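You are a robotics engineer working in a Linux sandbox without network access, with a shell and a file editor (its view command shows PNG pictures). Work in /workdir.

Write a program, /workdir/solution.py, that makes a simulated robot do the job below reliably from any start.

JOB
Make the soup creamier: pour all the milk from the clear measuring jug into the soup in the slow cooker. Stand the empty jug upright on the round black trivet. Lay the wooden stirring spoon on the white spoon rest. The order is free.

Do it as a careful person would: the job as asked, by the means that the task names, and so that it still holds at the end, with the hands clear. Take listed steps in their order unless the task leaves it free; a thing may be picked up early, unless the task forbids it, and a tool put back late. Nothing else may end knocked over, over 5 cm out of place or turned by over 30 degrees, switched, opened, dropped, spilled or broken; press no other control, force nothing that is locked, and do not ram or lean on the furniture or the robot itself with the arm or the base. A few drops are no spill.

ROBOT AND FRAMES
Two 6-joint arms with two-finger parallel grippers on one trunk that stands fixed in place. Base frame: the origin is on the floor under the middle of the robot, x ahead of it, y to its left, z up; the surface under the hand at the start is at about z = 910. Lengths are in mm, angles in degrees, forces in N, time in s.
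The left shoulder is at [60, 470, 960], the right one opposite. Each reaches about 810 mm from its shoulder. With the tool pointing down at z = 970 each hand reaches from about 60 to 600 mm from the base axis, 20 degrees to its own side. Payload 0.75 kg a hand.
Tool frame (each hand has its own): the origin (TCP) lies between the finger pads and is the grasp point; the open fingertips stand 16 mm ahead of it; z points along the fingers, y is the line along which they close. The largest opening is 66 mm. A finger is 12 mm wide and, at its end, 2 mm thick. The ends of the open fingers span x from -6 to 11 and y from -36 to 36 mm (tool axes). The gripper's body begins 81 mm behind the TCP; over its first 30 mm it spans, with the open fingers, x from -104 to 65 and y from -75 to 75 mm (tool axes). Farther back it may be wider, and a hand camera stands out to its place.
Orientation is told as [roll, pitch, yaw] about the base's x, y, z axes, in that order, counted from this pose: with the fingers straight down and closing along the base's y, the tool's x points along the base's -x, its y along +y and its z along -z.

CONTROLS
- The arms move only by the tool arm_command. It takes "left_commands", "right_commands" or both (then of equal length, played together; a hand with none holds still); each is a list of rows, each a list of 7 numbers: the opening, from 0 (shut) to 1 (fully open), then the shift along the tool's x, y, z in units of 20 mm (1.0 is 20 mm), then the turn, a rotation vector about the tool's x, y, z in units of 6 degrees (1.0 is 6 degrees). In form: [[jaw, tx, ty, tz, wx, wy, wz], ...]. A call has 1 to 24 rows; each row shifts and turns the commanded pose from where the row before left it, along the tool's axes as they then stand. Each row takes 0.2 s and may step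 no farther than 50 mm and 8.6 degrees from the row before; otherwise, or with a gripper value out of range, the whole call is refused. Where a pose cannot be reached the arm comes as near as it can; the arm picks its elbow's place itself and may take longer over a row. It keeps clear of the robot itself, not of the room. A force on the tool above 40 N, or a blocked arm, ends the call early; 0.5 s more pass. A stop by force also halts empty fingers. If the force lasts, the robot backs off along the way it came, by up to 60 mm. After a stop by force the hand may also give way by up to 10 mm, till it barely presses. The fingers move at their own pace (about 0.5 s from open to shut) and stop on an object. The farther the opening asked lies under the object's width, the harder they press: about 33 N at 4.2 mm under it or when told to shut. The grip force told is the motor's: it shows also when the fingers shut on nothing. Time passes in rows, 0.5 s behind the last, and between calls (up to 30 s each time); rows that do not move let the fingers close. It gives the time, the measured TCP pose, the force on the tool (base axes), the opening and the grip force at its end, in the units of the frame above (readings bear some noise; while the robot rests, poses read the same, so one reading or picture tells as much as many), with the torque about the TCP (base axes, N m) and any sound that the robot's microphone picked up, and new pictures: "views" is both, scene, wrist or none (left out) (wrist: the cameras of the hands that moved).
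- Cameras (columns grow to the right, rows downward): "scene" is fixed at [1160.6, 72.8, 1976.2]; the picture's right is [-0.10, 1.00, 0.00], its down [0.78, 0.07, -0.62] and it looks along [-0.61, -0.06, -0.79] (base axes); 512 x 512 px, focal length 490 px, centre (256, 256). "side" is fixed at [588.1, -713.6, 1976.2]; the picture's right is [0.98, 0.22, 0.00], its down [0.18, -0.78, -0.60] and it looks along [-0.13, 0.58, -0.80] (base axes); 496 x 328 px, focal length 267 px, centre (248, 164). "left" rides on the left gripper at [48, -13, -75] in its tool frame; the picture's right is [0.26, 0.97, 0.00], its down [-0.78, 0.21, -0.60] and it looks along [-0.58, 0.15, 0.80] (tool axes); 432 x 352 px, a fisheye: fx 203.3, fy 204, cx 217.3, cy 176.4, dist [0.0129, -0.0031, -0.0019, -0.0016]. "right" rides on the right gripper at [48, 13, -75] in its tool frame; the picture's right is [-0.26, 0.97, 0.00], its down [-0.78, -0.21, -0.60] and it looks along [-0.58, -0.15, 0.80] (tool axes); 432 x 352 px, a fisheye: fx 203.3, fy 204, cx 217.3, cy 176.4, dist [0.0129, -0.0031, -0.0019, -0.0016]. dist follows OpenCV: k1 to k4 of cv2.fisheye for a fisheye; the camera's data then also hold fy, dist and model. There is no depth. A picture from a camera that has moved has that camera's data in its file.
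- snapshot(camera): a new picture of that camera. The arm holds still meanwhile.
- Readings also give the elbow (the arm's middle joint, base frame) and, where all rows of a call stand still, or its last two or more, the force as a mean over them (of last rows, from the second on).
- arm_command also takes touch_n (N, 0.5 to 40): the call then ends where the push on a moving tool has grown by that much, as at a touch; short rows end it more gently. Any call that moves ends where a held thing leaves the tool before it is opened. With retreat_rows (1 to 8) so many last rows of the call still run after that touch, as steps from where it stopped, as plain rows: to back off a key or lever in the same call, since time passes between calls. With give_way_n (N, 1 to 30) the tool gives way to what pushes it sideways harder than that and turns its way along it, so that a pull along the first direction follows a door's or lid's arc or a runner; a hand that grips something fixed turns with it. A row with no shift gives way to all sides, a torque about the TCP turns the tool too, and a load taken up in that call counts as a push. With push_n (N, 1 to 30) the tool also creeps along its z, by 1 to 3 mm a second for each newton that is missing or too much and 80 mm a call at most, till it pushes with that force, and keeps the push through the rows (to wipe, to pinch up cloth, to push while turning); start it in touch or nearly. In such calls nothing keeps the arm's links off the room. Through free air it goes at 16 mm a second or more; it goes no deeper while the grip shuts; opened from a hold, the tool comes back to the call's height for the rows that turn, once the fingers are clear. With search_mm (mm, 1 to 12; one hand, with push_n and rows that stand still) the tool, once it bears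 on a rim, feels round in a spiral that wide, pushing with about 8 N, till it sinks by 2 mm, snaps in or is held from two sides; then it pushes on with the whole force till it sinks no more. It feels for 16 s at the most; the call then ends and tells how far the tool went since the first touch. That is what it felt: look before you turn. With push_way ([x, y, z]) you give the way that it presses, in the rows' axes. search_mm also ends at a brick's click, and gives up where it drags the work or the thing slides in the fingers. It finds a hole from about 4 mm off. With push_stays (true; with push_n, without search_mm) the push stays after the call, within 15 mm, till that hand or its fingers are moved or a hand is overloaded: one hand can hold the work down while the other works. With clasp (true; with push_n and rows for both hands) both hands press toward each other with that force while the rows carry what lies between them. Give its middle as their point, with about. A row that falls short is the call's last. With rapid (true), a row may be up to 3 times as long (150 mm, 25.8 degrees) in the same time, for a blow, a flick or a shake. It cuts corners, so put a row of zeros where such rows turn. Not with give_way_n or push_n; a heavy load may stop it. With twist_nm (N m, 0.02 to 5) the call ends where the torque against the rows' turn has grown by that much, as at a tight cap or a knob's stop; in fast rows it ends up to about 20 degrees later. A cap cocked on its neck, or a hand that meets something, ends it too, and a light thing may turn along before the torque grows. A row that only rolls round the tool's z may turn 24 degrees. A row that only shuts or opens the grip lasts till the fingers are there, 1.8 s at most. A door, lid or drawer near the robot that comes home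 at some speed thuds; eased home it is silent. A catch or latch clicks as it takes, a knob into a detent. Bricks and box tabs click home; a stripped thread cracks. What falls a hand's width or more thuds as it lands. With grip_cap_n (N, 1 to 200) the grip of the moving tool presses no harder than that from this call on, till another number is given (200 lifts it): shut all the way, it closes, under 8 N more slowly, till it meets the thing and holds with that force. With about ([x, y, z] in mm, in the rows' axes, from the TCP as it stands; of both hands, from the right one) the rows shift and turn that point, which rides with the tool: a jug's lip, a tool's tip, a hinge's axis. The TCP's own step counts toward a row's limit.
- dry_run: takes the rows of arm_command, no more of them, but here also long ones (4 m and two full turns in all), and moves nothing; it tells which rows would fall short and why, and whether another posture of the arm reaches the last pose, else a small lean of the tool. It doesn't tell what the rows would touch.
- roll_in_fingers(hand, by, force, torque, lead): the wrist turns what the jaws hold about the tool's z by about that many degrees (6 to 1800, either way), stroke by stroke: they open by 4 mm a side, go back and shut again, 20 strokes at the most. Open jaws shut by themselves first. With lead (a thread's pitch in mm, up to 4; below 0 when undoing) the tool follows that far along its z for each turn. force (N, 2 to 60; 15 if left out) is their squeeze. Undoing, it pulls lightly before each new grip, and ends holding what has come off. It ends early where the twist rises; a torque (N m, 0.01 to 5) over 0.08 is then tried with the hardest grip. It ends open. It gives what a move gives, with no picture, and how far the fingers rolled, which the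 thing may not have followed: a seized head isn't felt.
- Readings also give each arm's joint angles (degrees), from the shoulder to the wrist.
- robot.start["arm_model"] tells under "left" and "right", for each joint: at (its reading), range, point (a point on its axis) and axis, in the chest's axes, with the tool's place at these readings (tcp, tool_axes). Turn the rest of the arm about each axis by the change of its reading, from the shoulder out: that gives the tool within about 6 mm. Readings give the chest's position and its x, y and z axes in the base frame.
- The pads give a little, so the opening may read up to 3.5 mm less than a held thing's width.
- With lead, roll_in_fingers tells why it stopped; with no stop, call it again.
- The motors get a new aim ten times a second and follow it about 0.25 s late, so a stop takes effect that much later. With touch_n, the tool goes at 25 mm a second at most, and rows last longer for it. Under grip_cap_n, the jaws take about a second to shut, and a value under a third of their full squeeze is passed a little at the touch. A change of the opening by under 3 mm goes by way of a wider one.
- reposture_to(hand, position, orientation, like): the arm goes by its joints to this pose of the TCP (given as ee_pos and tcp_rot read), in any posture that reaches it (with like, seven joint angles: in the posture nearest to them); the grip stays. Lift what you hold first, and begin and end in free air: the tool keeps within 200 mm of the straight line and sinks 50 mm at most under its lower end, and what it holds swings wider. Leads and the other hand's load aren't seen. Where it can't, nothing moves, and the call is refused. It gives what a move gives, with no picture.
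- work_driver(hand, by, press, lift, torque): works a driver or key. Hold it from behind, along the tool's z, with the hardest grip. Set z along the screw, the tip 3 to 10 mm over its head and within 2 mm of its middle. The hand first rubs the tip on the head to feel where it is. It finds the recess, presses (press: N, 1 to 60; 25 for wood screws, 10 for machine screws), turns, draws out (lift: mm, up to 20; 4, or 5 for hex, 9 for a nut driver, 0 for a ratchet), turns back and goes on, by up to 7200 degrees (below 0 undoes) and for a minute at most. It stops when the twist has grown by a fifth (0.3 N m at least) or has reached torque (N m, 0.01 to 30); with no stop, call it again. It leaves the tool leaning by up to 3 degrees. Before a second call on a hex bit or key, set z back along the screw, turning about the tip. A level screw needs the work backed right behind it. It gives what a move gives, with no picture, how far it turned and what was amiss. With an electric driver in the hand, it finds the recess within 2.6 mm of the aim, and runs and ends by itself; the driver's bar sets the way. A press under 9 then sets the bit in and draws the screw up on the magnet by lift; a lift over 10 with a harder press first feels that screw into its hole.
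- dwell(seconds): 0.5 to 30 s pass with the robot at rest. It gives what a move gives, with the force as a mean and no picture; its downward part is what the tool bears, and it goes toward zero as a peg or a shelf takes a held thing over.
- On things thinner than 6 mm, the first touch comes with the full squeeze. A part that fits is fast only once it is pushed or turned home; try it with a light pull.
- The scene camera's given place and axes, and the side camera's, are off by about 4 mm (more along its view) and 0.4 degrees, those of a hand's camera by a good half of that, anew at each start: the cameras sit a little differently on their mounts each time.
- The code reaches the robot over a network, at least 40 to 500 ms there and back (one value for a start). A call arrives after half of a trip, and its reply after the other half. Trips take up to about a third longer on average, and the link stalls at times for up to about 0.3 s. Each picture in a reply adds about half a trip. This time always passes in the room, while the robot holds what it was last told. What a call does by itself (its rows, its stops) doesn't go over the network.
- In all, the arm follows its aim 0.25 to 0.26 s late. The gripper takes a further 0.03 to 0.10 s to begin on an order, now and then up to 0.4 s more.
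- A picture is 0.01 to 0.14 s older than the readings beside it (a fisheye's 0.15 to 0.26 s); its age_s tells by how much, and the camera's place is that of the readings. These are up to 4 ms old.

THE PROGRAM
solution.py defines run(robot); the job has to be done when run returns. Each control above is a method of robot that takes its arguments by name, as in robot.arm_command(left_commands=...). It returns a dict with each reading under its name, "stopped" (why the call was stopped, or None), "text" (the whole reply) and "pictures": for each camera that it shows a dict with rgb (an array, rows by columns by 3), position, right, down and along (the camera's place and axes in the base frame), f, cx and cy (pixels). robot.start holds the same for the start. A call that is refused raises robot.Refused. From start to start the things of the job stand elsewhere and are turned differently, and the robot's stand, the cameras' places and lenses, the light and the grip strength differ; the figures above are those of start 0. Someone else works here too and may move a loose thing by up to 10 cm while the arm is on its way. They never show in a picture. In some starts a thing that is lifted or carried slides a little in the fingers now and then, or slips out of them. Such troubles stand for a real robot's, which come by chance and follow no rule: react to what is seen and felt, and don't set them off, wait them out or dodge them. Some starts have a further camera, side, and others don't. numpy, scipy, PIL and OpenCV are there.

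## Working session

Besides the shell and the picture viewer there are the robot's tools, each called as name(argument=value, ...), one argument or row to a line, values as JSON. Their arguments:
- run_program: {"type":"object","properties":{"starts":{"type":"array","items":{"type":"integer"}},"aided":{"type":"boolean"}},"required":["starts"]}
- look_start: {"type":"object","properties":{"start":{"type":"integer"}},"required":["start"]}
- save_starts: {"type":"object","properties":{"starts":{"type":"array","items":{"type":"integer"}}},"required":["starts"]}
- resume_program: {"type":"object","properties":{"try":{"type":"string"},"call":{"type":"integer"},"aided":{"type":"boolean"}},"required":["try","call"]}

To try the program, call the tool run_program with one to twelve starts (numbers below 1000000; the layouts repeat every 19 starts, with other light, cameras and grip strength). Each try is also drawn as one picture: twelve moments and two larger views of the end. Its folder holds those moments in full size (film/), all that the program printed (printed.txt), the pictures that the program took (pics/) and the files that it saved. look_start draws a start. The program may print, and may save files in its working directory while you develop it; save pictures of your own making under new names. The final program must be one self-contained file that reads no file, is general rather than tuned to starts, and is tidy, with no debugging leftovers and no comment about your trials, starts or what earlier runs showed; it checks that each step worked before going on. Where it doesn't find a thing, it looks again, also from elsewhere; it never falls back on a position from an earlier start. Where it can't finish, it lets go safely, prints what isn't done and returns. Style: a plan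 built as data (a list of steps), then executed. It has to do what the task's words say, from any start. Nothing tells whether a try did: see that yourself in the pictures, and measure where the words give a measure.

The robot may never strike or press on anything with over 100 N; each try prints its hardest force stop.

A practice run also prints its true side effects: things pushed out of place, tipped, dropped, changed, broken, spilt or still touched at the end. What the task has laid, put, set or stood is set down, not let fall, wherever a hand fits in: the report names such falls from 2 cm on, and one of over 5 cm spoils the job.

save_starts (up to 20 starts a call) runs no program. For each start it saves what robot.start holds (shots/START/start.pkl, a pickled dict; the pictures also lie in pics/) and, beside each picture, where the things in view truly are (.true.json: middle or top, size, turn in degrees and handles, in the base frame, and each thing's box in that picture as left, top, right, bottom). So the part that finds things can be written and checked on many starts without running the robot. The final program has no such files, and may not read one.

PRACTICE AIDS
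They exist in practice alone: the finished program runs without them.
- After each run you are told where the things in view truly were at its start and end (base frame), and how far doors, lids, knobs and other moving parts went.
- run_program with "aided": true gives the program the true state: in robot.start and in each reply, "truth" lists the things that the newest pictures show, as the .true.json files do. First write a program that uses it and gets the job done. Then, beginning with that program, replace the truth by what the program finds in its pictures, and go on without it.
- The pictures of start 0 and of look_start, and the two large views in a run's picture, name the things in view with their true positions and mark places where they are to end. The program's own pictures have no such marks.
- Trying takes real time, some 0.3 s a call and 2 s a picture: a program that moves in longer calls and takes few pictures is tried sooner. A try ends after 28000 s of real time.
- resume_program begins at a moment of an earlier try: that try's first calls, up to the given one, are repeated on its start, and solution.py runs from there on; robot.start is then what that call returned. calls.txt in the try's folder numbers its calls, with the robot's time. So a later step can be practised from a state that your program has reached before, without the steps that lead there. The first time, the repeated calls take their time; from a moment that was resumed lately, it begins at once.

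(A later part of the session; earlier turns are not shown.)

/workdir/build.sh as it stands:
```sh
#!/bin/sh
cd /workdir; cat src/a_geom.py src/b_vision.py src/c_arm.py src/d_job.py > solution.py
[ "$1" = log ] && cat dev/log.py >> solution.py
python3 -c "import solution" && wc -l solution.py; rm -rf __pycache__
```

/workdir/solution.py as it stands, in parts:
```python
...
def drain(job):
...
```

```bash
cd /workdir && ./build.sh && md5sum solution.py dev/final_v18.py && python - <<'E'
import glob
from PIL import Image, ImageDraw
W=Image.new('RGB',(1320,330))
for i,(d,k) in enumerate([('054_start113',-2),('056_start113',-1),('054_start118',-2),('056_start118',-1)]):
    im=Image.open(sorted(glob.glob(f'runs/{d}/pics/*_right.png'))[k]).convert('RGB').crop((157,0,297,140)).resize((330,330),Image.LANCZOS)
    ImageDraw.Draw(im).text((4,4),d+(' 105 deg' if k==-2 else ' 137 deg'),fill=(255,0,0)); W.paste(im,(i*330,0))
W.save('dev/drain.png')
E
grep -A3 released runs/056_start11?/log.txt | grep true | cut -c1-200
```

```text
1164 solution.py
dcd3e495ab2102780fc857a75305e4df  solution.py
dcd3e495ab2102780fc857a75305e4df  dev/final_v18.py
runs/056_start113/log.txt-      true [ 371.4  -24.4 1002. ] yaw 62.0 tilt 2 z [927.0, 1078.0]
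runs/056_start113/log.txt-      true [ 371.4  -26.4 1001. ] yaw 62.0 tilt 0 z [929.0, 1074.0]
runs/056_start118/log.txt-      true [ 421.  -89. 1002.] yaw -180.0 tilt 1 z [927.0, 1077.0]
runs/056_start118/log.txt-      true [ 421.   -90.8 1001. ] yaw -179.0 tilt 1 z [928.0, 1075.0]
```

View /workdir/dev/drain.png

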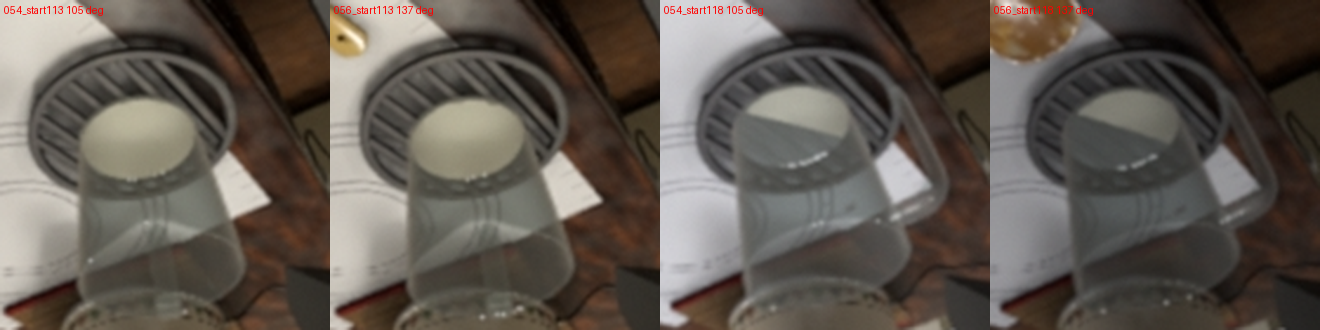

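run_program(
  starts=[122,123,124,125,126,127,128,129,130,131],
)

```text
start 122: the program ran to its end; ended at 291 s after 218 calls; force stops 0; side effects: none; picture: runs/057_start122/film.png
truly, at the start (base frame, mm): measuring jug middle [348.0, 94.0, 983.0], turned -90.0 degrees; stoneware crock middle [600.0, 200.0, 1055.0], turned 76.0 degrees; trivet middle [370.0, -130.0, 920.0], turned 90.0 degrees; wooden spoon middle [315.0, -404.0, 916.0], turned 93.0 degrees; spoon rest middle [473.0, -446.0, 925.0], turned -78.0 degrees; pepper shaker middle [310.0, -630.0, 954.0], turned 130.0 degrees; carrot piece middle [540.0, 301.0, 1094.0], turned 76.0 degrees; potato chunk middle [543.0, 299.0, 1072.0], turned 76.0 degrees; potato chunk middle [533.0, 261.0, 1093.0], turned 76.0 degrees; potato chunk middle [542.0, 261.0, 1072.0], turned 76.0 degrees; melting cheese piece middle [576.0, 298.0, 1097.0], turned 76.0 degrees; beef crumble middle [550.0, 263.0, 1094.0], turned 76.0 degrees; carrot piece middle [524.0, 223.0, 1093.0], turned 76.0 degrees; potato chunk middle [603.0, 316.0, 1100.0], turned 76.0 degrees; potato chunk middle [580.0, 288.0, 1071.0], turned 76.0 degrees; potato chunk middle [586.0, 278.0, 1099.0], turned 76.0 degrees
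truly, at the end (base frame, mm): measuring jug middle [346.0, -129.0, 1001.0], turned 175.0 degrees; stoneware crock middle [600.0, 200.0, 1055.0], turned 76.0 degrees; trivet middle [370.0, -130.0, 920.0], turned 89.0 degrees; wooden spoon middle [468.0, -432.0, 932.0], turned -77.0 degrees; spoon rest middle [471.0, -445.0, 925.0], turned -77.0 degrees; pepper shaker middle [310.0, -630.0, 954.0], turned 130.0 degrees; carrot piece middle [540.0, 301.0, 1094.0], turned 76.0 degrees; potato chunk middle [543.0, 299.0, 1072.0], turned 76.0 degrees; potato chunk middle [533.0, 261.0, 1093.0], turned 76.0 degrees; potato chunk middle [542.0, 261.0, 1072.0], turned 76.0 degrees; melting cheese piece middle [576.0, 298.0, 1097.0], turned 76.0 degrees; beef crumble middle [550.0, 263.0, 1094.0], turned 76.0 degrees; carrot piece middle [524.0, 223.0, 1093.0], turned 76.0 degrees; potato chunk middle [603.0, 316.0, 1100.0], turned 76.0 degrees; potato chunk middle [580.0, 288.0, 1071.0], turned 76.0 degrees; potato chunk middle [586.0, 278.0, 1099.0], turned 76.0 degrees
truly, parts that move: left lid clip turns from 90 (shut) to 16 (open) degrees: 16 at the start, 16 to 16 on the way, 16 at the end
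lay spoon: the wooden spoon slipped out of the right hand
Done: lay the spoon on the spoon rest.
Done: pour the milk into the soup and stand the jug on the trivet.

start 123: the program ran to its end; ended at 265 s after 158 calls; force stops 0; side effects: none; picture: runs/057_start123/film.png
truly, at the start (base frame, mm): measuring jug middle [380.0, 215.0, 983.0], turned 90.0 degrees; stoneware crock middle [650.0, 300.0, 1055.0], turned 76.0 degrees; trivet middle [420.0, -30.0, 920.0], turned 90.0 degrees; wooden spoon middle [349.0, -322.0, 916.0], turned -91.0 degrees; spoon rest middle [517.0, -318.0, 925.0], turned 81.0 degrees; pepper shaker middle [360.0, -530.0, 954.0], turned 130.0 degrees; carrot piece middle [590.0, 401.0, 1094.0], turned 76.0 degrees; potato chunk middle [583.0, 361.0, 1093.0], turned 76.0 degrees; potato chunk middle [593.0, 399.0, 1072.0], turned 76.0 degrees; carrot piece middle [574.0, 323.0, 1093.0], turned 76.0 degrees; potato chunk middle [592.0, 361.0, 1072.0], turned 76.0 degrees; beef crumble middle [600.0, 363.0, 1094.0], turned 76.0 degrees; potato chunk middle [589.0, 325.0, 1072.0], turned 76.0 degrees; carrot piece middle [603.0, 335.0, 1094.0], turned 76.0 degrees; melting cheese piece middle [626.0, 398.0, 1097.0], turned 76.0 degrees; potato chunk middle [597.0, 313.0, 1094.0], turned 76.0 degrees
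truly, at the end (base frame, mm): measuring jug middle [428.0, -19.0, 1001.0], turned 69.0 degrees; stoneware crock middle [650.0, 300.0, 1055.0], turned 76.0 degrees; trivet middle [420.0, -30.0, 920.0], turned 90.0 degrees; wooden spoon middle [514.0, -332.0, 932.0], turned 82.0 degrees; spoon rest middle [517.0, -318.0, 925.0], turned 81.0 degrees; pepper shaker middle [360.0, -530.0, 954.0], turned 130.0 degrees; carrot piece middle [590.0, 401.0, 1094.0], turned 76.0 degrees; potato chunk middle [583.0, 361.0, 1093.0], turned 76.0 degrees; potato chunk middle [593.0, 399.0, 1072.0], turned 76.0 degrees; carrot piece middle [574.0, 323.0, 1093.0], turned 76.0 degrees; potato chunk middle [592.0, 361.0, 1072.0], turned 76.0 degrees; beef crumble middle [600.0, 363.0, 1094.0], turned 76.0 degrees; potato chunk middle [589.0, 325.0, 1072.0], turned 76.0 degrees; carrot piece middle [603.0, 335.0, 1094.0], turned 76.0 degrees; melting cheese piece middle [626.0, 398.0, 1097.0], turned 76.0 degrees; potato chunk middle [596.0, 313.0, 1094.0], turned 76.0 degrees
truly, parts that move: left lid clip turns from 90 (shut) to 16 (open) degrees: 16 at the start, 16 to 16 on the way, 16 at the end; right lid clip turns from 90 (shut) to 16 (open) degrees: 16 at the start, 16 to 16 on the way, 16 at the end
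Done: lay the spoon on the spoon rest.
Done: pour the milk into the soup and stand the jug on the trivet.

start 124: the program ran to its end; ended at 275 s after 164 calls; force stops 0; side effects: none; picture: runs/057_start124/film.png
truly, at the start (base frame, mm): measuring jug middle [336.0, 176.0, 983.0], turned -95.0 degrees; stoneware crock middle [600.0, 300.0, 1055.0], turned 76.0 degrees; trivet middle [370.0, -30.0, 920.0], turned 90.0 degrees; wooden spoon middle [349.0, -300.0, 917.0], turned 90.0 degrees; spoon rest middle [459.0, -333.0, 925.0], turned 85.0 degrees; pepper shaker middle [310.0, -530.0, 954.0], turned 130.0 degrees; potato chunk middle [533.0, 361.0, 1093.0], turned 76.0 degrees; potato chunk middle [543.0, 399.0, 1072.0], turned 76.0 degrees; carrot piece middle [524.0, 323.0, 1093.0], turned 76.0 degrees; potato chunk middle [542.0, 361.0, 1072.0], turned 76.0 degrees; beef crumble middle [550.0, 363.0, 1094.0], turned 76.0 degrees; potato chunk middle [541.0, 361.0, 1040.0], turned 76.0 degrees; melting cheese piece middle [576.0, 398.0, 1097.0], turned 76.0 degrees; carrot piece middle [553.0, 335.0, 1094.0], turned 76.0 degrees; potato chunk middle [539.0, 325.0, 1072.0], turned 76.0 degrees; potato chunk middle [547.0, 313.0, 1094.0], turned 76.0 degrees
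truly, at the end (base frame, mm): measuring jug middle [352.0, -42.0, 1001.0], turned 178.0 degrees; stoneware crock middle [600.0, 300.0, 1055.0], turned 76.0 degrees; trivet middle [370.0, -30.0, 920.0], turned 90.0 degrees; wooden spoon middle [459.0, -352.0, 932.0], turned 86.0 degrees; spoon rest middle [455.0, -333.0, 925.0], turned 87.0 degrees; pepper shaker middle [310.0, -530.0, 954.0], turned 130.0 degrees; potato chunk middle [533.0, 361.0, 1093.0], turned 76.0 degrees; potato chunk middle [543.0, 399.0, 1072.0], turned 76.0 degrees; carrot piece middle [524.0, 323.0, 1093.0], turned 76.0 degrees; potato chunk middle [542.0, 361.0, 1072.0], turned 76.0 degrees; beef crumble middle [550.0, 363.0, 1094.0], turned 76.0 degrees; potato chunk middle [541.0, 361.0, 1040.0], turned 76.0 degrees; melting cheese piece middle [576.0, 398.0, 1097.0], turned 76.0 degrees; carrot piece middle [553.0, 335.0, 1094.0], turned 76.0 degrees; potato chunk middle [539.0, 325.0, 1072.0], turned 76.0 degrees; potato chunk middle [546.0, 313.0, 1094.0], turned 76.0 degrees
truly, parts that move: left lid clip turns from 90 (shut) to 16 (open) degrees: 16 at the start, 16 to 16 on the way, 16 at the end
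Done: lay the spoon on the spoon rest.
Done: pour the milk into the soup and stand the jug on the trivet.

start 125: the program ran to its end; ended at 273 s after 169 calls; force stops 0; side effects: none; picture: runs/057_start125/film.png
truly, at the start (base frame, mm): measuring jug middle [380.0, 165.0, 983.0], turned 90.0 degrees; stoneware crock middle [650.0, 250.0, 1055.0], turned 76.0 degrees; trivet middle [420.0, -80.0, 920.0], turned 90.0 degrees; wooden spoon middle [399.0, -350.0, 917.0], turned 90.0 degrees; spoon rest middle [519.0, -357.0, 925.0], turned 93.0 degrees; pepper shaker middle [360.0, -580.0, 954.0], turned 130.0 degrees; potato chunk middle [583.0, 311.0, 1093.0], turned 76.0 degrees; beef crumble middle [600.0, 313.0, 1094.0], turned 76.0 degrees; melting cheese piece middle [626.0, 348.0, 1097.0], turned 76.0 degrees; potato chunk middle [589.0, 275.0, 1072.0], turned 76.0 degrees; slow cooker cord middle [348.0, 345.0, 822.0]; potato chunk middle [597.0, 263.0, 1094.0], turned 76.0 degrees; beef chunk middle [588.0, 276.0, 1044.0], turned 76.0 degrees; potato chunk middle [636.0, 328.0, 1099.0], turned 76.0 degrees; potato chunk middle [653.0, 366.0, 1100.0], turned 76.0 degrees; potato chunk middle [590.0, 274.0, 1010.0], turned 76.0 degrees
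truly, at the end (base frame, mm): measuring jug middle [427.0, -75.0, 1001.0], turned 61.0 degrees; stoneware crock middle [650.0, 250.0, 1055.0], turned 76.0 degrees; trivet middle [420.0, -80.0, 920.0], turned 90.0 degrees; wooden spoon middle [521.0, -377.0, 932.0], turned 93.0 degrees; spoon rest middle [519.0, -358.0, 925.0], turned 93.0 degrees; pepper shaker middle [360.0, -580.0, 954.0], turned 130.0 degrees; potato chunk middle [583.0, 311.0, 1093.0], turned 76.0 degrees; beef crumble middle [600.0, 313.0, 1094.0], turned 76.0 degrees; potato chunk middle [589.0, 275.0, 1072.0], turned 76.0 degrees; slow cooker cord middle [348.0, 345.0, 822.0]; potato chunk middle [596.0, 263.0, 1094.0], turned 76.0 degrees; beef chunk middle [588.0, 276.0, 1044.0], turned 76.0 degrees; potato chunk middle [636.0, 328.0, 1099.0], turned 76.0 degrees; potato chunk middle [653.0, 366.0, 1100.0], turned 76.0 degrees; striped soup bowl middle [475.0, -725.0, 934.0], turned 90.0 degrees; potato chunk middle [590.0, 274.0, 1010.0], turned 76.0 degrees
truly, parts that move: left lid clip turns from 90 (shut) to 16 (open) degrees: 16 at the start, 16 to 16 on the way, 16 at the end; right lid clip turns from 90 (shut) to 16 (open) degrees: 16 at the start, 16 to 16 on the way, 16 at the end
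Done: lay the spoon on the spoon rest.
Done: pour the milk into the soup and stand the jug on the trivet.

start 126: the program ran to its end; ended at 255 s after 165 calls; force stops 0; side effects: none; picture: runs/057_start126/film.png
truly, at the start (base frame, mm): measuring jug middle [380.0, 165.0, 983.0], turned 90.0 degrees; stoneware crock middle [650.0, 250.0, 1055.0], turned 76.0 degrees; trivet middle [420.0, -80.0, 920.0], turned 90.0 degrees; wooden spoon middle [399.0, -350.0, 917.0], turned 90.0 degrees; spoon rest middle [529.0, -323.0, 925.0], turned -96.0 degrees; pepper shaker middle [360.0, -580.0, 954.0], turned 130.0 degrees; carrot piece middle [590.0, 351.0, 1094.0], turned 76.0 degrees; potato chunk middle [583.0, 311.0, 1093.0], turned 76.0 degrees; potato chunk middle [593.0, 349.0, 1072.0], turned 76.0 degrees; potato chunk middle [592.0, 311.0, 1072.0], turned 76.0 degrees; carrot piece middle [574.0, 273.0, 1093.0], turned 76.0 degrees; beef crumble middle [600.0, 313.0, 1094.0], turned 76.0 degrees; melting cheese piece middle [626.0, 348.0, 1097.0], turned 76.0 degrees; potato chunk middle [589.0, 275.0, 1072.0], turned 76.0 degrees; carrot piece middle [603.0, 285.0, 1094.0], turned 76.0 degrees; slow cooker cord middle [348.0, 345.0, 822.0]
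truly, at the end (base frame, mm): measuring jug middle [428.0, -76.0, 1001.0], turned 62.0 degrees; stoneware crock middle [650.0, 250.0, 1055.0], turned 76.0 degrees; trivet middle [420.0, -81.0, 920.0], turned 90.0 degrees; wooden spoon middle [531.0, -317.0, 932.0], turned -97.0 degrees; spoon rest middle [531.0, -324.0, 925.0], turned -98.0 degrees; pepper shaker middle [360.0, -580.0, 954.0], turned 130.0 degrees; carrot piece middle [590.0, 351.0, 1094.0], turned 76.0 degrees; potato chunk middle [583.0, 311.0, 1093.0], turned 76.0 degrees; potato chunk middle [593.0, 349.0, 1072.0], turned 76.0 degrees; potato chunk middle [592.0, 311.0, 1072.0], turned 76.0 degrees; carrot piece middle [574.0, 273.0, 1093.0], turned 76.0 degrees; beef crumble middle [600.0, 313.0, 1094.0], turned 76.0 degrees; melting cheese piece middle [626.0, 348.0, 1097.0], turned 76.0 degrees; potato chunk middle [589.0, 275.0, 1072.0], turned 76.0 degrees; carrot piece middle [603.0, 285.0, 1094.0], turned 76.0 degrees; slow cooker cord middle [348.0, 345.0, 822.0]
truly, parts that move: left lid clip turns from 90 (shut) to 16 (open) degrees: 16 at the start, 16 to 16 on the way, 16 at the end; right lid clip turns from 90 (shut) to 16 (open) degrees: 16 at the start, 16 to 16 on the way, 16 at the end
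Done: lay the spoon on the spoon rest.
Done: pour the milk into the soup and stand the jug on the trivet.

start 127: the program ran to its end; ended at 246 s after 161 calls; force stops 0; side effects: none; picture: runs/057_start127/film.png
truly, at the start (base frame, mm): measuring jug middle [342.0, 181.0, 983.0], turned -93.0 degrees; stoneware crock middle [600.0, 300.0, 1055.0], turned 76.0 degrees; trivet middle [370.0, -30.0, 920.0], turned 90.0 degrees; wooden spoon middle [349.0, -300.0, 917.0], turned 90.0 degrees; spoon rest middle [468.0, -280.0, 925.0], turned 90.0 degrees; pepper shaker middle [310.0, -530.0, 954.0], turned 130.0 degrees; potato chunk middle [533.0, 361.0, 1093.0], turned 76.0 degrees; potato chunk middle [543.0, 399.0, 1072.0], turned 76.0 degrees; carrot piece middle [524.0, 323.0, 1093.0], turned 76.0 degrees; potato chunk middle [542.0, 361.0, 1072.0], turned 76.0 degrees; beef crumble middle [550.0, 363.0, 1094.0], turned 76.0 degrees; melting cheese piece middle [576.0, 398.0, 1097.0], turned 76.0 degrees; potato chunk middle [539.0, 325.0, 1072.0], turned 76.0 degrees; carrot piece middle [553.0, 335.0, 1094.0], turned 76.0 degrees; potato chunk middle [547.0, 313.0, 1094.0], turned 76.0 degrees; potato chunk middle [580.0, 388.0, 1071.0], turned 76.0 degrees
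truly, at the end (base frame, mm): measuring jug middle [360.0, -29.0, 1001.0], turned -175.0 degrees; stoneware crock middle [600.0, 300.0, 1055.0], turned 76.0 degrees; trivet middle [370.0, -30.0, 920.0], turned 90.0 degrees; wooden spoon middle [471.0, -293.0, 932.0], turned 90.0 degrees; spoon rest middle [468.0, -280.0, 925.0], turned 90.0 degrees; pepper shaker middle [310.0, -530.0, 954.0], turned 130.0 degrees; potato chunk middle [533.0, 361.0, 1093.0], turned 76.0 degrees; potato chunk middle [543.0, 399.0, 1072.0], turned 76.0 degrees; carrot piece middle [524.0, 323.0, 1093.0], turned 76.0 degrees; potato chunk middle [542.0, 361.0, 1072.0], turned 76.0 degrees; beef crumble middle [550.0, 363.0, 1094.0], turned 76.0 degrees; melting cheese piece middle [576.0, 398.0, 1097.0], turned 76.0 degrees; potato chunk middle [539.0, 325.0, 1072.0], turned 76.0 degrees; carrot piece middle [553.0, 335.0, 1094.0], turned 76.0 degrees; potato chunk middle [546.0, 313.0, 1094.0], turned 76.0 degrees; potato chunk middle [580.0, 388.0, 1071.0], turned 76.0 degrees
truly, parts that move: left lid clip turns from 90 (shut) to 16 (open) degrees: 16 at the start, 16 to 16 on the way, 16 at the end
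Done: lay the spoon on the spoon rest.
Done: pour the milk into the soup and stand the jug on the trivet.

start 128: the program ran to its end; ended at 510 s after 277 calls; force stops 0; side effects: none; picture: runs/057_start128/film.png
truly, at the start (base frame, mm): measuring jug middle [379.0, 200.0, 983.0], turned 77.0 degrees; stoneware crock middle [650.0, 300.0, 1055.0], turned 76.0 degrees; trivet middle [420.0, -30.0, 920.0], turned 90.0 degrees; wooden spoon middle [379.0, -306.0, 916.0], turned -87.0 degrees; spoon rest middle [518.0, -280.0, 925.0], turned 90.0 degrees; pepper shaker middle [360.0, -530.0, 954.0], turned 130.0 degrees; potato chunk middle [583.0, 361.0, 1093.0], turned 76.0 degrees; potato chunk middle [593.0, 399.0, 1072.0], turned 76.0 degrees; carrot piece middle [574.0, 323.0, 1093.0], turned 76.0 degrees; beef crumble middle [600.0, 363.0, 1094.0], turned 76.0 degrees; potato chunk middle [591.0, 361.0, 1040.0], turned 76.0 degrees; potato chunk middle [589.0, 325.0, 1072.0], turned 76.0 degrees; carrot piece middle [603.0, 335.0, 1094.0], turned 76.0 degrees; melting cheese piece middle [626.0, 398.0, 1097.0], turned 76.0 degrees; potato chunk middle [597.0, 313.0, 1094.0], turned 76.0 degrees; beef chunk middle [588.0, 326.0, 1044.0], turned 76.0 degrees
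truly, at the end (base frame, mm): measuring jug middle [416.0, -17.0, 1001.0], turned 64.0 degrees; stoneware crock middle [650.0, 300.0, 1055.0], turned 76.0 degrees; trivet middle [420.0, -30.0, 920.0], turned 90.0 degrees; wooden spoon middle [510.0, -298.0, 933.0], turned 92.0 degrees; spoon rest middle [512.0, -283.0, 925.0], turned 94.0 degrees; pepper shaker middle [360.0, -530.0, 954.0], turned 130.0 degrees; potato chunk middle [583.0, 361.0, 1093.0], turned 76.0 degrees; potato chunk middle [593.0, 399.0, 1072.0], turned 76.0 degrees; carrot piece middle [574.0, 323.0, 1093.0], turned 76.0 degrees; beef crumble middle [600.0, 363.0, 1094.0], turned 76.0 degrees; potato chunk middle [591.0, 361.0, 1040.0], turned 76.0 degrees; potato chunk middle [589.0, 325.0, 1072.0], turned 76.0 degrees; carrot piece middle [603.0, 335.0, 1094.0], turned 76.0 degrees; melting cheese piece middle [626.0, 398.0, 1097.0], turned 76.0 degrees; potato chunk middle [596.0, 313.0, 1094.0], turned 76.0 degrees; beef chunk middle [588.0, 326.0, 1044.0], turned 76.0 degrees
truly, parts that move: left lid clip turns from 90 (shut) to 16 (open) degrees: 16 at the start, 16 to 16 on the way, 16 at the end; right lid clip turns from 90 (shut) to 16 (open) degrees: 16 at the start, 16 to 16 on the way, 16 at the end
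lay spoon: the wooden spoon slipped out of the right hand
Done: lay the spoon on the spoon rest.
Done: pour the milk into the soup and stand the jug on the trivet.

start 129: the program ran to its end; ended at 233 s after 160 calls; force stops 0; side effects: none; picture: runs/057_start129/film.png
truly, at the start (base frame, mm): measuring jug middle [369.0, 184.0, 983.0], turned -103.0 degrees; stoneware crock middle [650.0, 300.0, 1055.0], turned 76.0 degrees; trivet middle [420.0, -30.0, 920.0], turned 90.0 degrees; wooden spoon middle [399.0, -300.0, 917.0], turned 90.0 degrees; spoon rest middle [527.0, -319.0, 925.0], turned 101.0 degrees; pepper shaker middle [360.0, -530.0, 954.0], turned 130.0 degrees; carrot piece middle [590.0, 401.0, 1094.0], turned 76.0 degrees; potato chunk middle [583.0, 361.0, 1093.0], turned 76.0 degrees; potato chunk middle [593.0, 399.0, 1072.0], turned 76.0 degrees; carrot piece middle [574.0, 323.0, 1093.0], turned 76.0 degrees; potato chunk middle [592.0, 361.0, 1072.0], turned 76.0 degrees; beef crumble middle [600.0, 363.0, 1094.0], turned 76.0 degrees; beef chunk middle [597.0, 395.0, 1041.0], turned 76.0 degrees; potato chunk middle [591.0, 361.0, 1040.0], turned 76.0 degrees; potato chunk middle [589.0, 325.0, 1072.0], turned 76.0 degrees; carrot piece middle [603.0, 335.0, 1094.0], turned 76.0 degrees
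truly, at the end (base frame, mm): measuring jug middle [408.0, -30.0, 1001.0], turned -173.0 degrees; stoneware crock middle [650.0, 300.0, 1055.0], turned 76.0 degrees; trivet middle [420.0, -30.0, 920.0], turned 90.0 degrees; wooden spoon middle [528.0, -336.0, 931.0], turned 101.0 degrees; spoon rest middle [529.0, -318.0, 925.0], turned 101.0 degrees; pepper shaker middle [360.0, -530.0, 954.0], turned 130.0 degrees; carrot piece middle [590.0, 401.0, 1094.0], turned 76.0 degrees; potato chunk middle [583.0, 361.0, 1093.0], turned 76.0 degrees; potato chunk middle [593.0, 399.0, 1072.0], turned 76.0 degrees; carrot piece middle [574.0, 323.0, 1093.0], turned 76.0 degrees; potato chunk middle [592.0, 361.0, 1072.0], turned 76.0 degrees; beef crumble middle [600.0, 363.0, 1094.0], turned 76.0 degrees; beef chunk middle [597.0, 395.0, 1041.0], turned 76.0 degrees; potato chunk middle [591.0, 361.0, 1040.0], turned 76.0 degrees; potato chunk middle [589.0, 325.0, 1072.0], turned 76.0 degrees; carrot piece middle [603.0, 335.0, 1094.0], turned 76.0 degrees
truly, parts that move: left lid clip turns from 90 (shut) to 16 (open) degrees: 16 at the start, 16 to 16 on the way, 16 at the end
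Done: lay the spoon on the spoon rest.
Done: pour the milk into the soup and stand the jug on the trivet.

start 130: the program ran to its end; ended at 248 s after 164 calls; force stops 0; side effects: none; picture: runs/057_start130/film.png
truly, at the start (base frame, mm): measuring jug middle [330.0, 215.0, 983.0], turned 90.0 degrees; stoneware crock middle [600.0, 300.0, 1055.0], turned 76.0 degrees; trivet middle [370.0, -30.0, 920.0], turned 90.0 degrees; wooden spoon middle [313.0, -299.0, 916.0], turned 87.0 degrees; spoon rest middle [468.0, -280.0, 925.0], turned 90.0 degrees; pepper shaker middle [310.0, -530.0, 954.0], turned 130.0 degrees; potato chunk middle [533.0, 361.0, 1093.0], turned 76.0 degrees; potato chunk middle [543.0, 399.0, 1072.0], turned 76.0 degrees; carrot piece middle [524.0, 323.0, 1093.0], turned 76.0 degrees; potato chunk middle [542.0, 361.0, 1072.0], turned 76.0 degrees; beef crumble middle [550.0, 363.0, 1094.0], turned 76.0 degrees; melting cheese piece middle [576.0, 398.0, 1097.0], turned 76.0 degrees; potato chunk middle [539.0, 325.0, 1072.0], turned 76.0 degrees; carrot piece middle [553.0, 335.0, 1094.0], turned 76.0 degrees; potato chunk middle [547.0, 313.0, 1094.0], turned 76.0 degrees; potato chunk middle [580.0, 388.0, 1071.0], turned 76.0 degrees
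truly, at the end (base frame, mm): measuring jug middle [380.0, -25.0, 1001.0], turned 62.0 degrees; stoneware crock middle [600.0, 300.0, 1055.0], turned 76.0 degrees; trivet middle [370.0, -30.0, 920.0], turned 90.0 degrees; wooden spoon middle [474.0, -299.0, 932.0], turned 90.0 degrees; spoon rest middle [466.0, -280.0, 925.0], turned 91.0 degrees; pepper shaker middle [310.0, -530.0, 954.0], turned 130.0 degrees; potato chunk middle [533.0, 361.0, 1093.0], turned 76.0 degrees; potato chunk middle [543.0, 399.0, 1072.0], turned 76.0 degrees; carrot piece middle [524.0, 323.0, 1093.0], turned 76.0 degrees; potato chunk middle [542.0, 361.0, 1072.0], turned 76.0 degrees; beef crumble middle [550.0, 363.0, 1094.0], turned 76.0 degrees; melting cheese piece middle [576.0, 398.0, 1097.0], turned 76.0 degrees; potato chunk middle [539.0, 325.0, 1072.0], turned 76.0 degrees; carrot piece middle [553.0, 335.0, 1094.0], turned 76.0 degrees; potato chunk middle [547.0, 313.0, 1095.0], turned 76.0 degrees; potato chunk middle [580.0, 388.0, 1071.0], turned 76.0 degrees
truly, parts that move: left lid clip turns from 90 (shut) to 16 (open) degrees: 16 at the start, 16 to 16 on the way, 16 at the end; right lid clip turns from 90 (shut) to 16 (open) degrees: 16 at the start, 16 to 16 on the way, 16 at the end
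Done: lay the spoon on the spoon rest.
Done: pour the milk into the soup and stand the jug on the trivet.

start 131: the program ran to its end; ended at 277 s after 155 calls; force stops 0; side effects: none; picture: runs/057_start131/film.png
truly, at the start (base frame, mm): measuring jug middle [380.0, 165.0, 983.0], turned 90.0 degrees; stoneware crock middle [650.0, 250.0, 1055.0], turned 76.0 degrees; trivet middle [420.0, -80.0, 920.0], turned 90.0 degrees; wooden spoon middle [341.0, -368.0, 916.0], turned -92.0 degrees; spoon rest middle [520.0, -344.0, 925.0], turned -78.0 degrees; pepper shaker middle [360.0, -580.0, 954.0], turned 130.0 degrees; carrot piece middle [590.0, 351.0, 1094.0], turned 76.0 degrees; potato chunk middle [583.0, 311.0, 1093.0], turned 76.0 degrees; potato chunk middle [593.0, 349.0, 1072.0], turned 76.0 degrees; potato chunk middle [592.0, 311.0, 1072.0], turned 76.0 degrees; carrot piece middle [574.0, 273.0, 1093.0], turned 76.0 degrees; beef crumble middle [600.0, 313.0, 1094.0], turned 76.0 degrees; potato chunk middle [591.0, 311.0, 1040.0], turned 76.0 degrees; melting cheese piece middle [626.0, 348.0, 1097.0], turned 76.0 degrees; potato chunk middle [589.0, 275.0, 1072.0], turned 76.0 degrees; carrot piece middle [603.0, 285.0, 1094.0], turned 76.0 degrees
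truly, at the end (base frame, mm): measuring jug middle [424.0, -68.0, 1001.0], turned 62.0 degrees; stoneware crock middle [650.0, 250.0, 1055.0], turned 76.0 degrees; trivet middle [420.0, -81.0, 920.0], turned 90.0 degrees; wooden spoon middle [516.0, -325.0, 931.0], turned -78.0 degrees; spoon rest middle [519.0, -344.0, 925.0], turned -79.0 degrees; pepper shaker middle [360.0, -580.0, 954.0], turned 130.0 degrees; carrot piece middle [590.0, 351.0, 1094.0], turned 76.0 degrees; potato chunk middle [583.0, 311.0, 1093.0], turned 76.0 degrees; potato chunk middle [593.0, 349.0, 1072.0], turned 76.0 degrees; potato chunk middle [592.0, 311.0, 1072.0], turned 76.0 degrees; carrot piece middle [574.0, 273.0, 1093.0], turned 76.0 degrees; beef crumble middle [600.0, 313.0, 1094.0], turned 76.0 degrees; potato chunk middle [591.0, 311.0, 1040.0], turned 76.0 degrees; melting cheese piece middle [626.0, 348.0, 1097.0], turned 76.0 degrees; potato chunk middle [589.0, 275.0, 1072.0], turned 76.0 degrees; carrot piece middle [603.0, 285.0, 1094.0], turned 76.0 degrees
truly, parts that move: left lid clip turns from 90 (shut) to 16 (open) degrees: 16 at the start, 16 to 16 on the way, 16 at the end; right lid clip turns from 90 (shut) to 16 (open) degrees: 16 at the start, 16 to 16 on the way, 16 at the end
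Done: lay the spoon on the spoon rest.
Done: pour the milk into the soup and stand the jug on the trivet.
```

```bash
cd /workdir && python - <<'E'
import glob
from PIL import Image, ImageDraw
W=Image.new('RGB',(5*300,4*300))
for i,d in enumerate(sorted(glob.glob('runs/057_start*'))):
    r=sorted(glob.glob(d+'/pics/*_right.png'))
    a=Image.open(r[-2]).convert('RGB').crop((147,0,307,160)).resize((300,300),Image.LANCZOS)
    b=Image.open(r[-1]).convert('RGB').crop((86,0,346,260)).resize((300,300),Image.LANCZOS)
    for k,im in enumerate((a,b)):
        ImageDraw.Draw(im).text((4,4),d[-3:],fill=(255,0,0)); W.paste(im,(i%5*300,(i//5*2+k)*300))
W.save('dev/endjug.png')
E
md5sum solution.py runs/057_start131/solution.py; awk '{if($2-p>12)print; p=$2}' runs/057_start128/calls.txt
```

```text
dcd3e495ab2102780fc857a75305e4df  solution.py
dcd3e495ab2102780fc857a75305e4df  runs/057_start131/solution.py
```

View /workdir/dev/endjug.png

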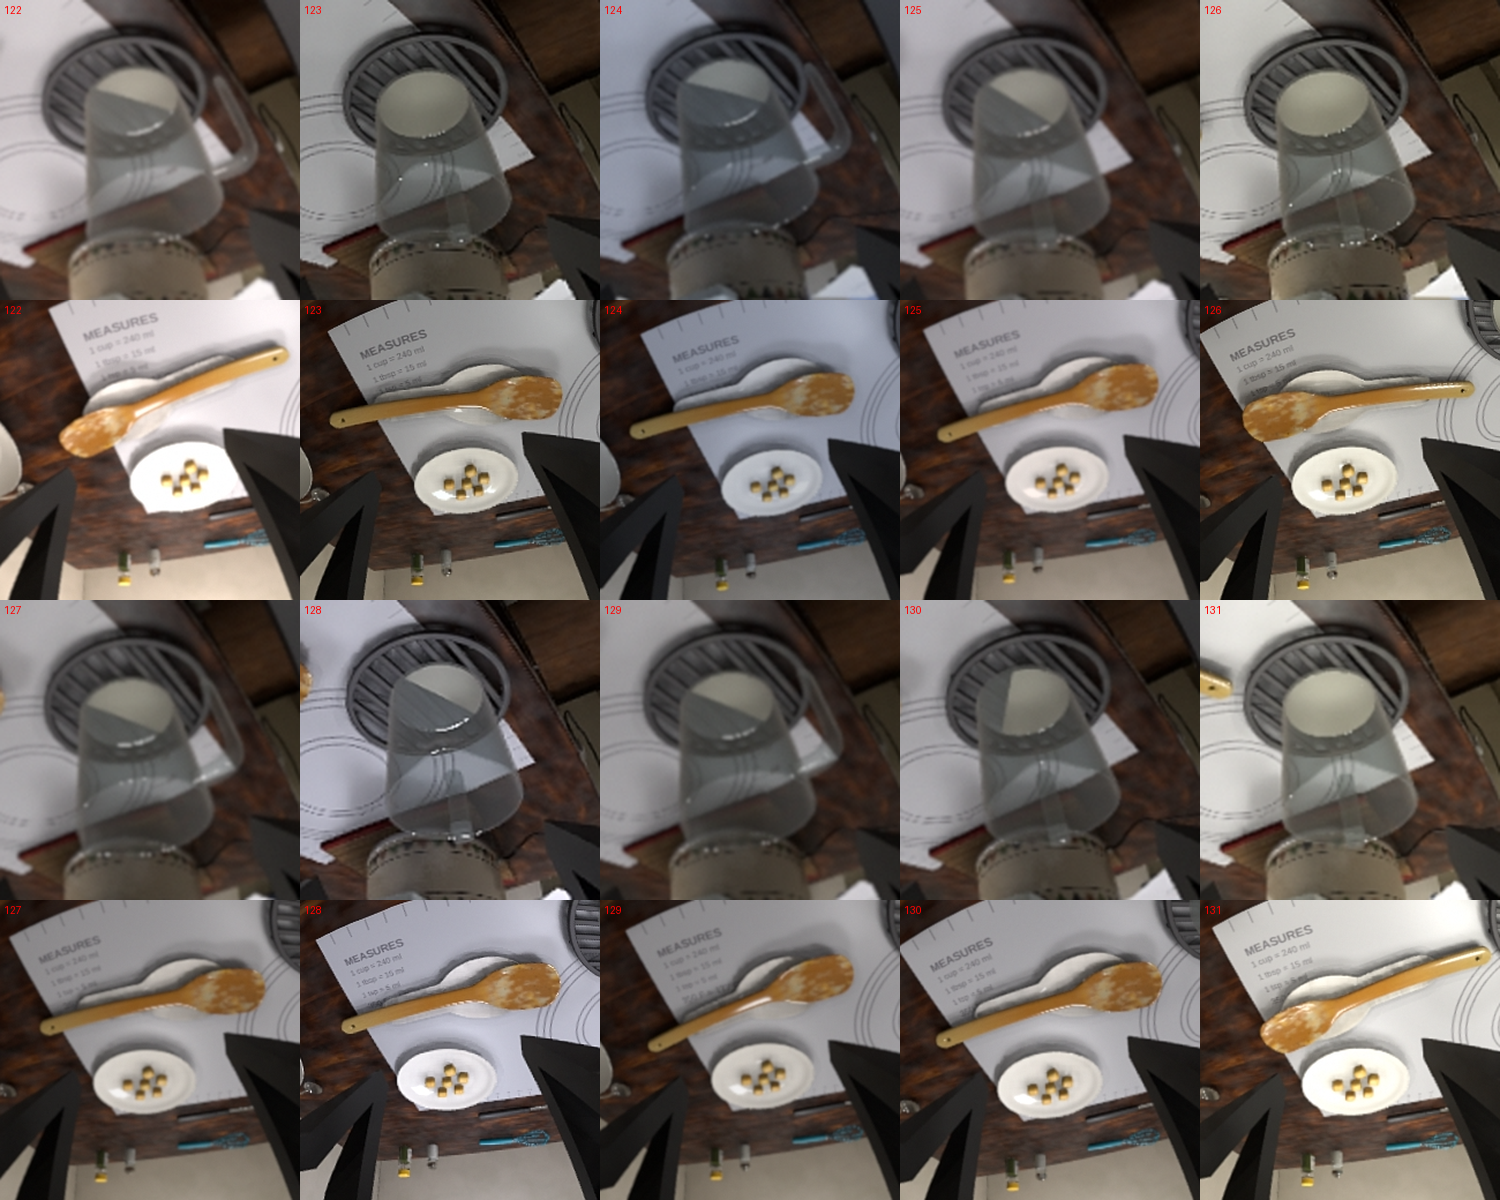

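View /workdir/runs/057_start128/film.png

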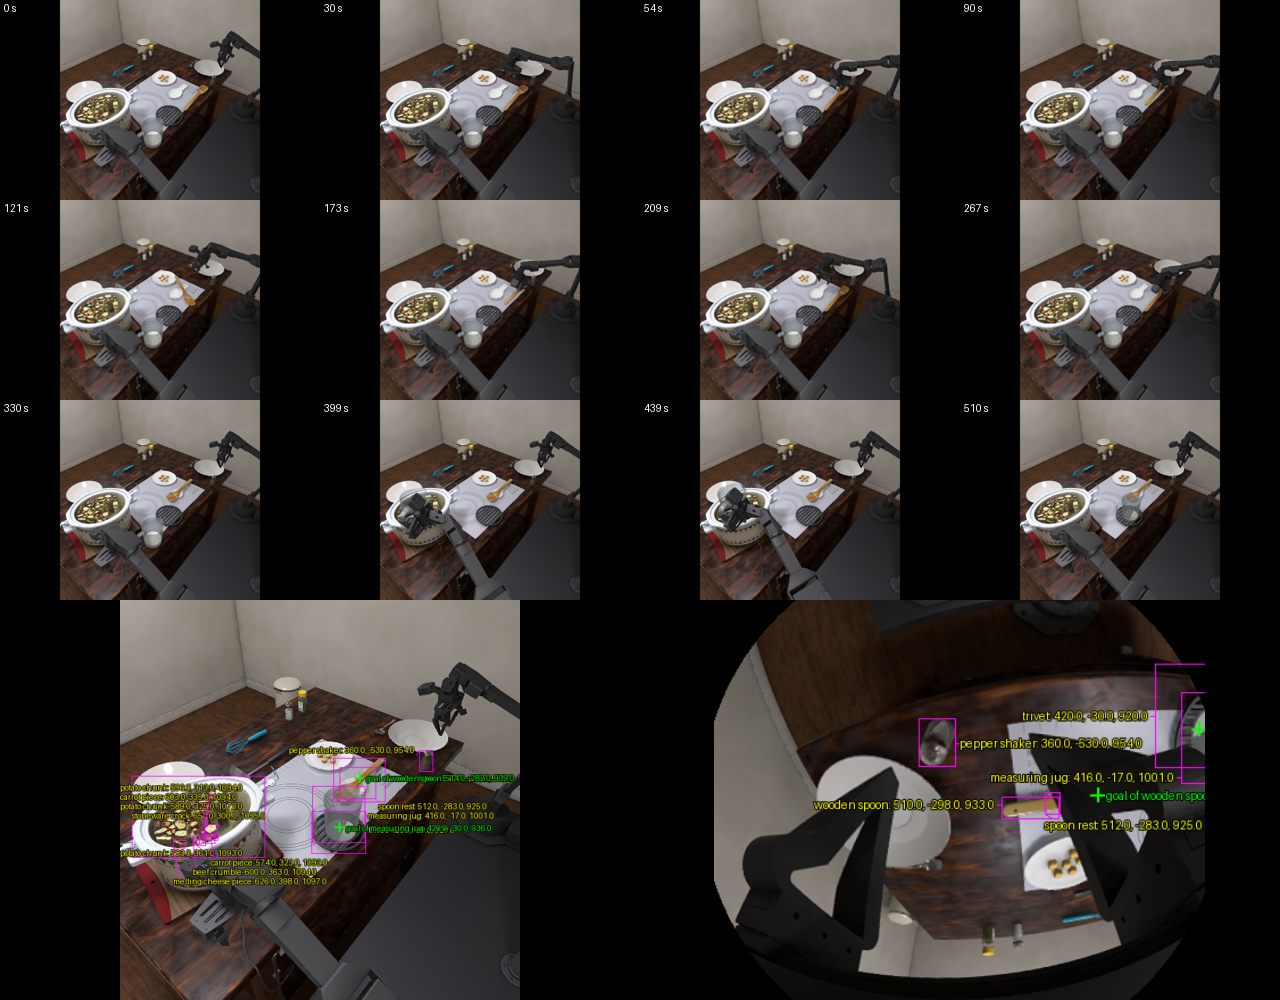

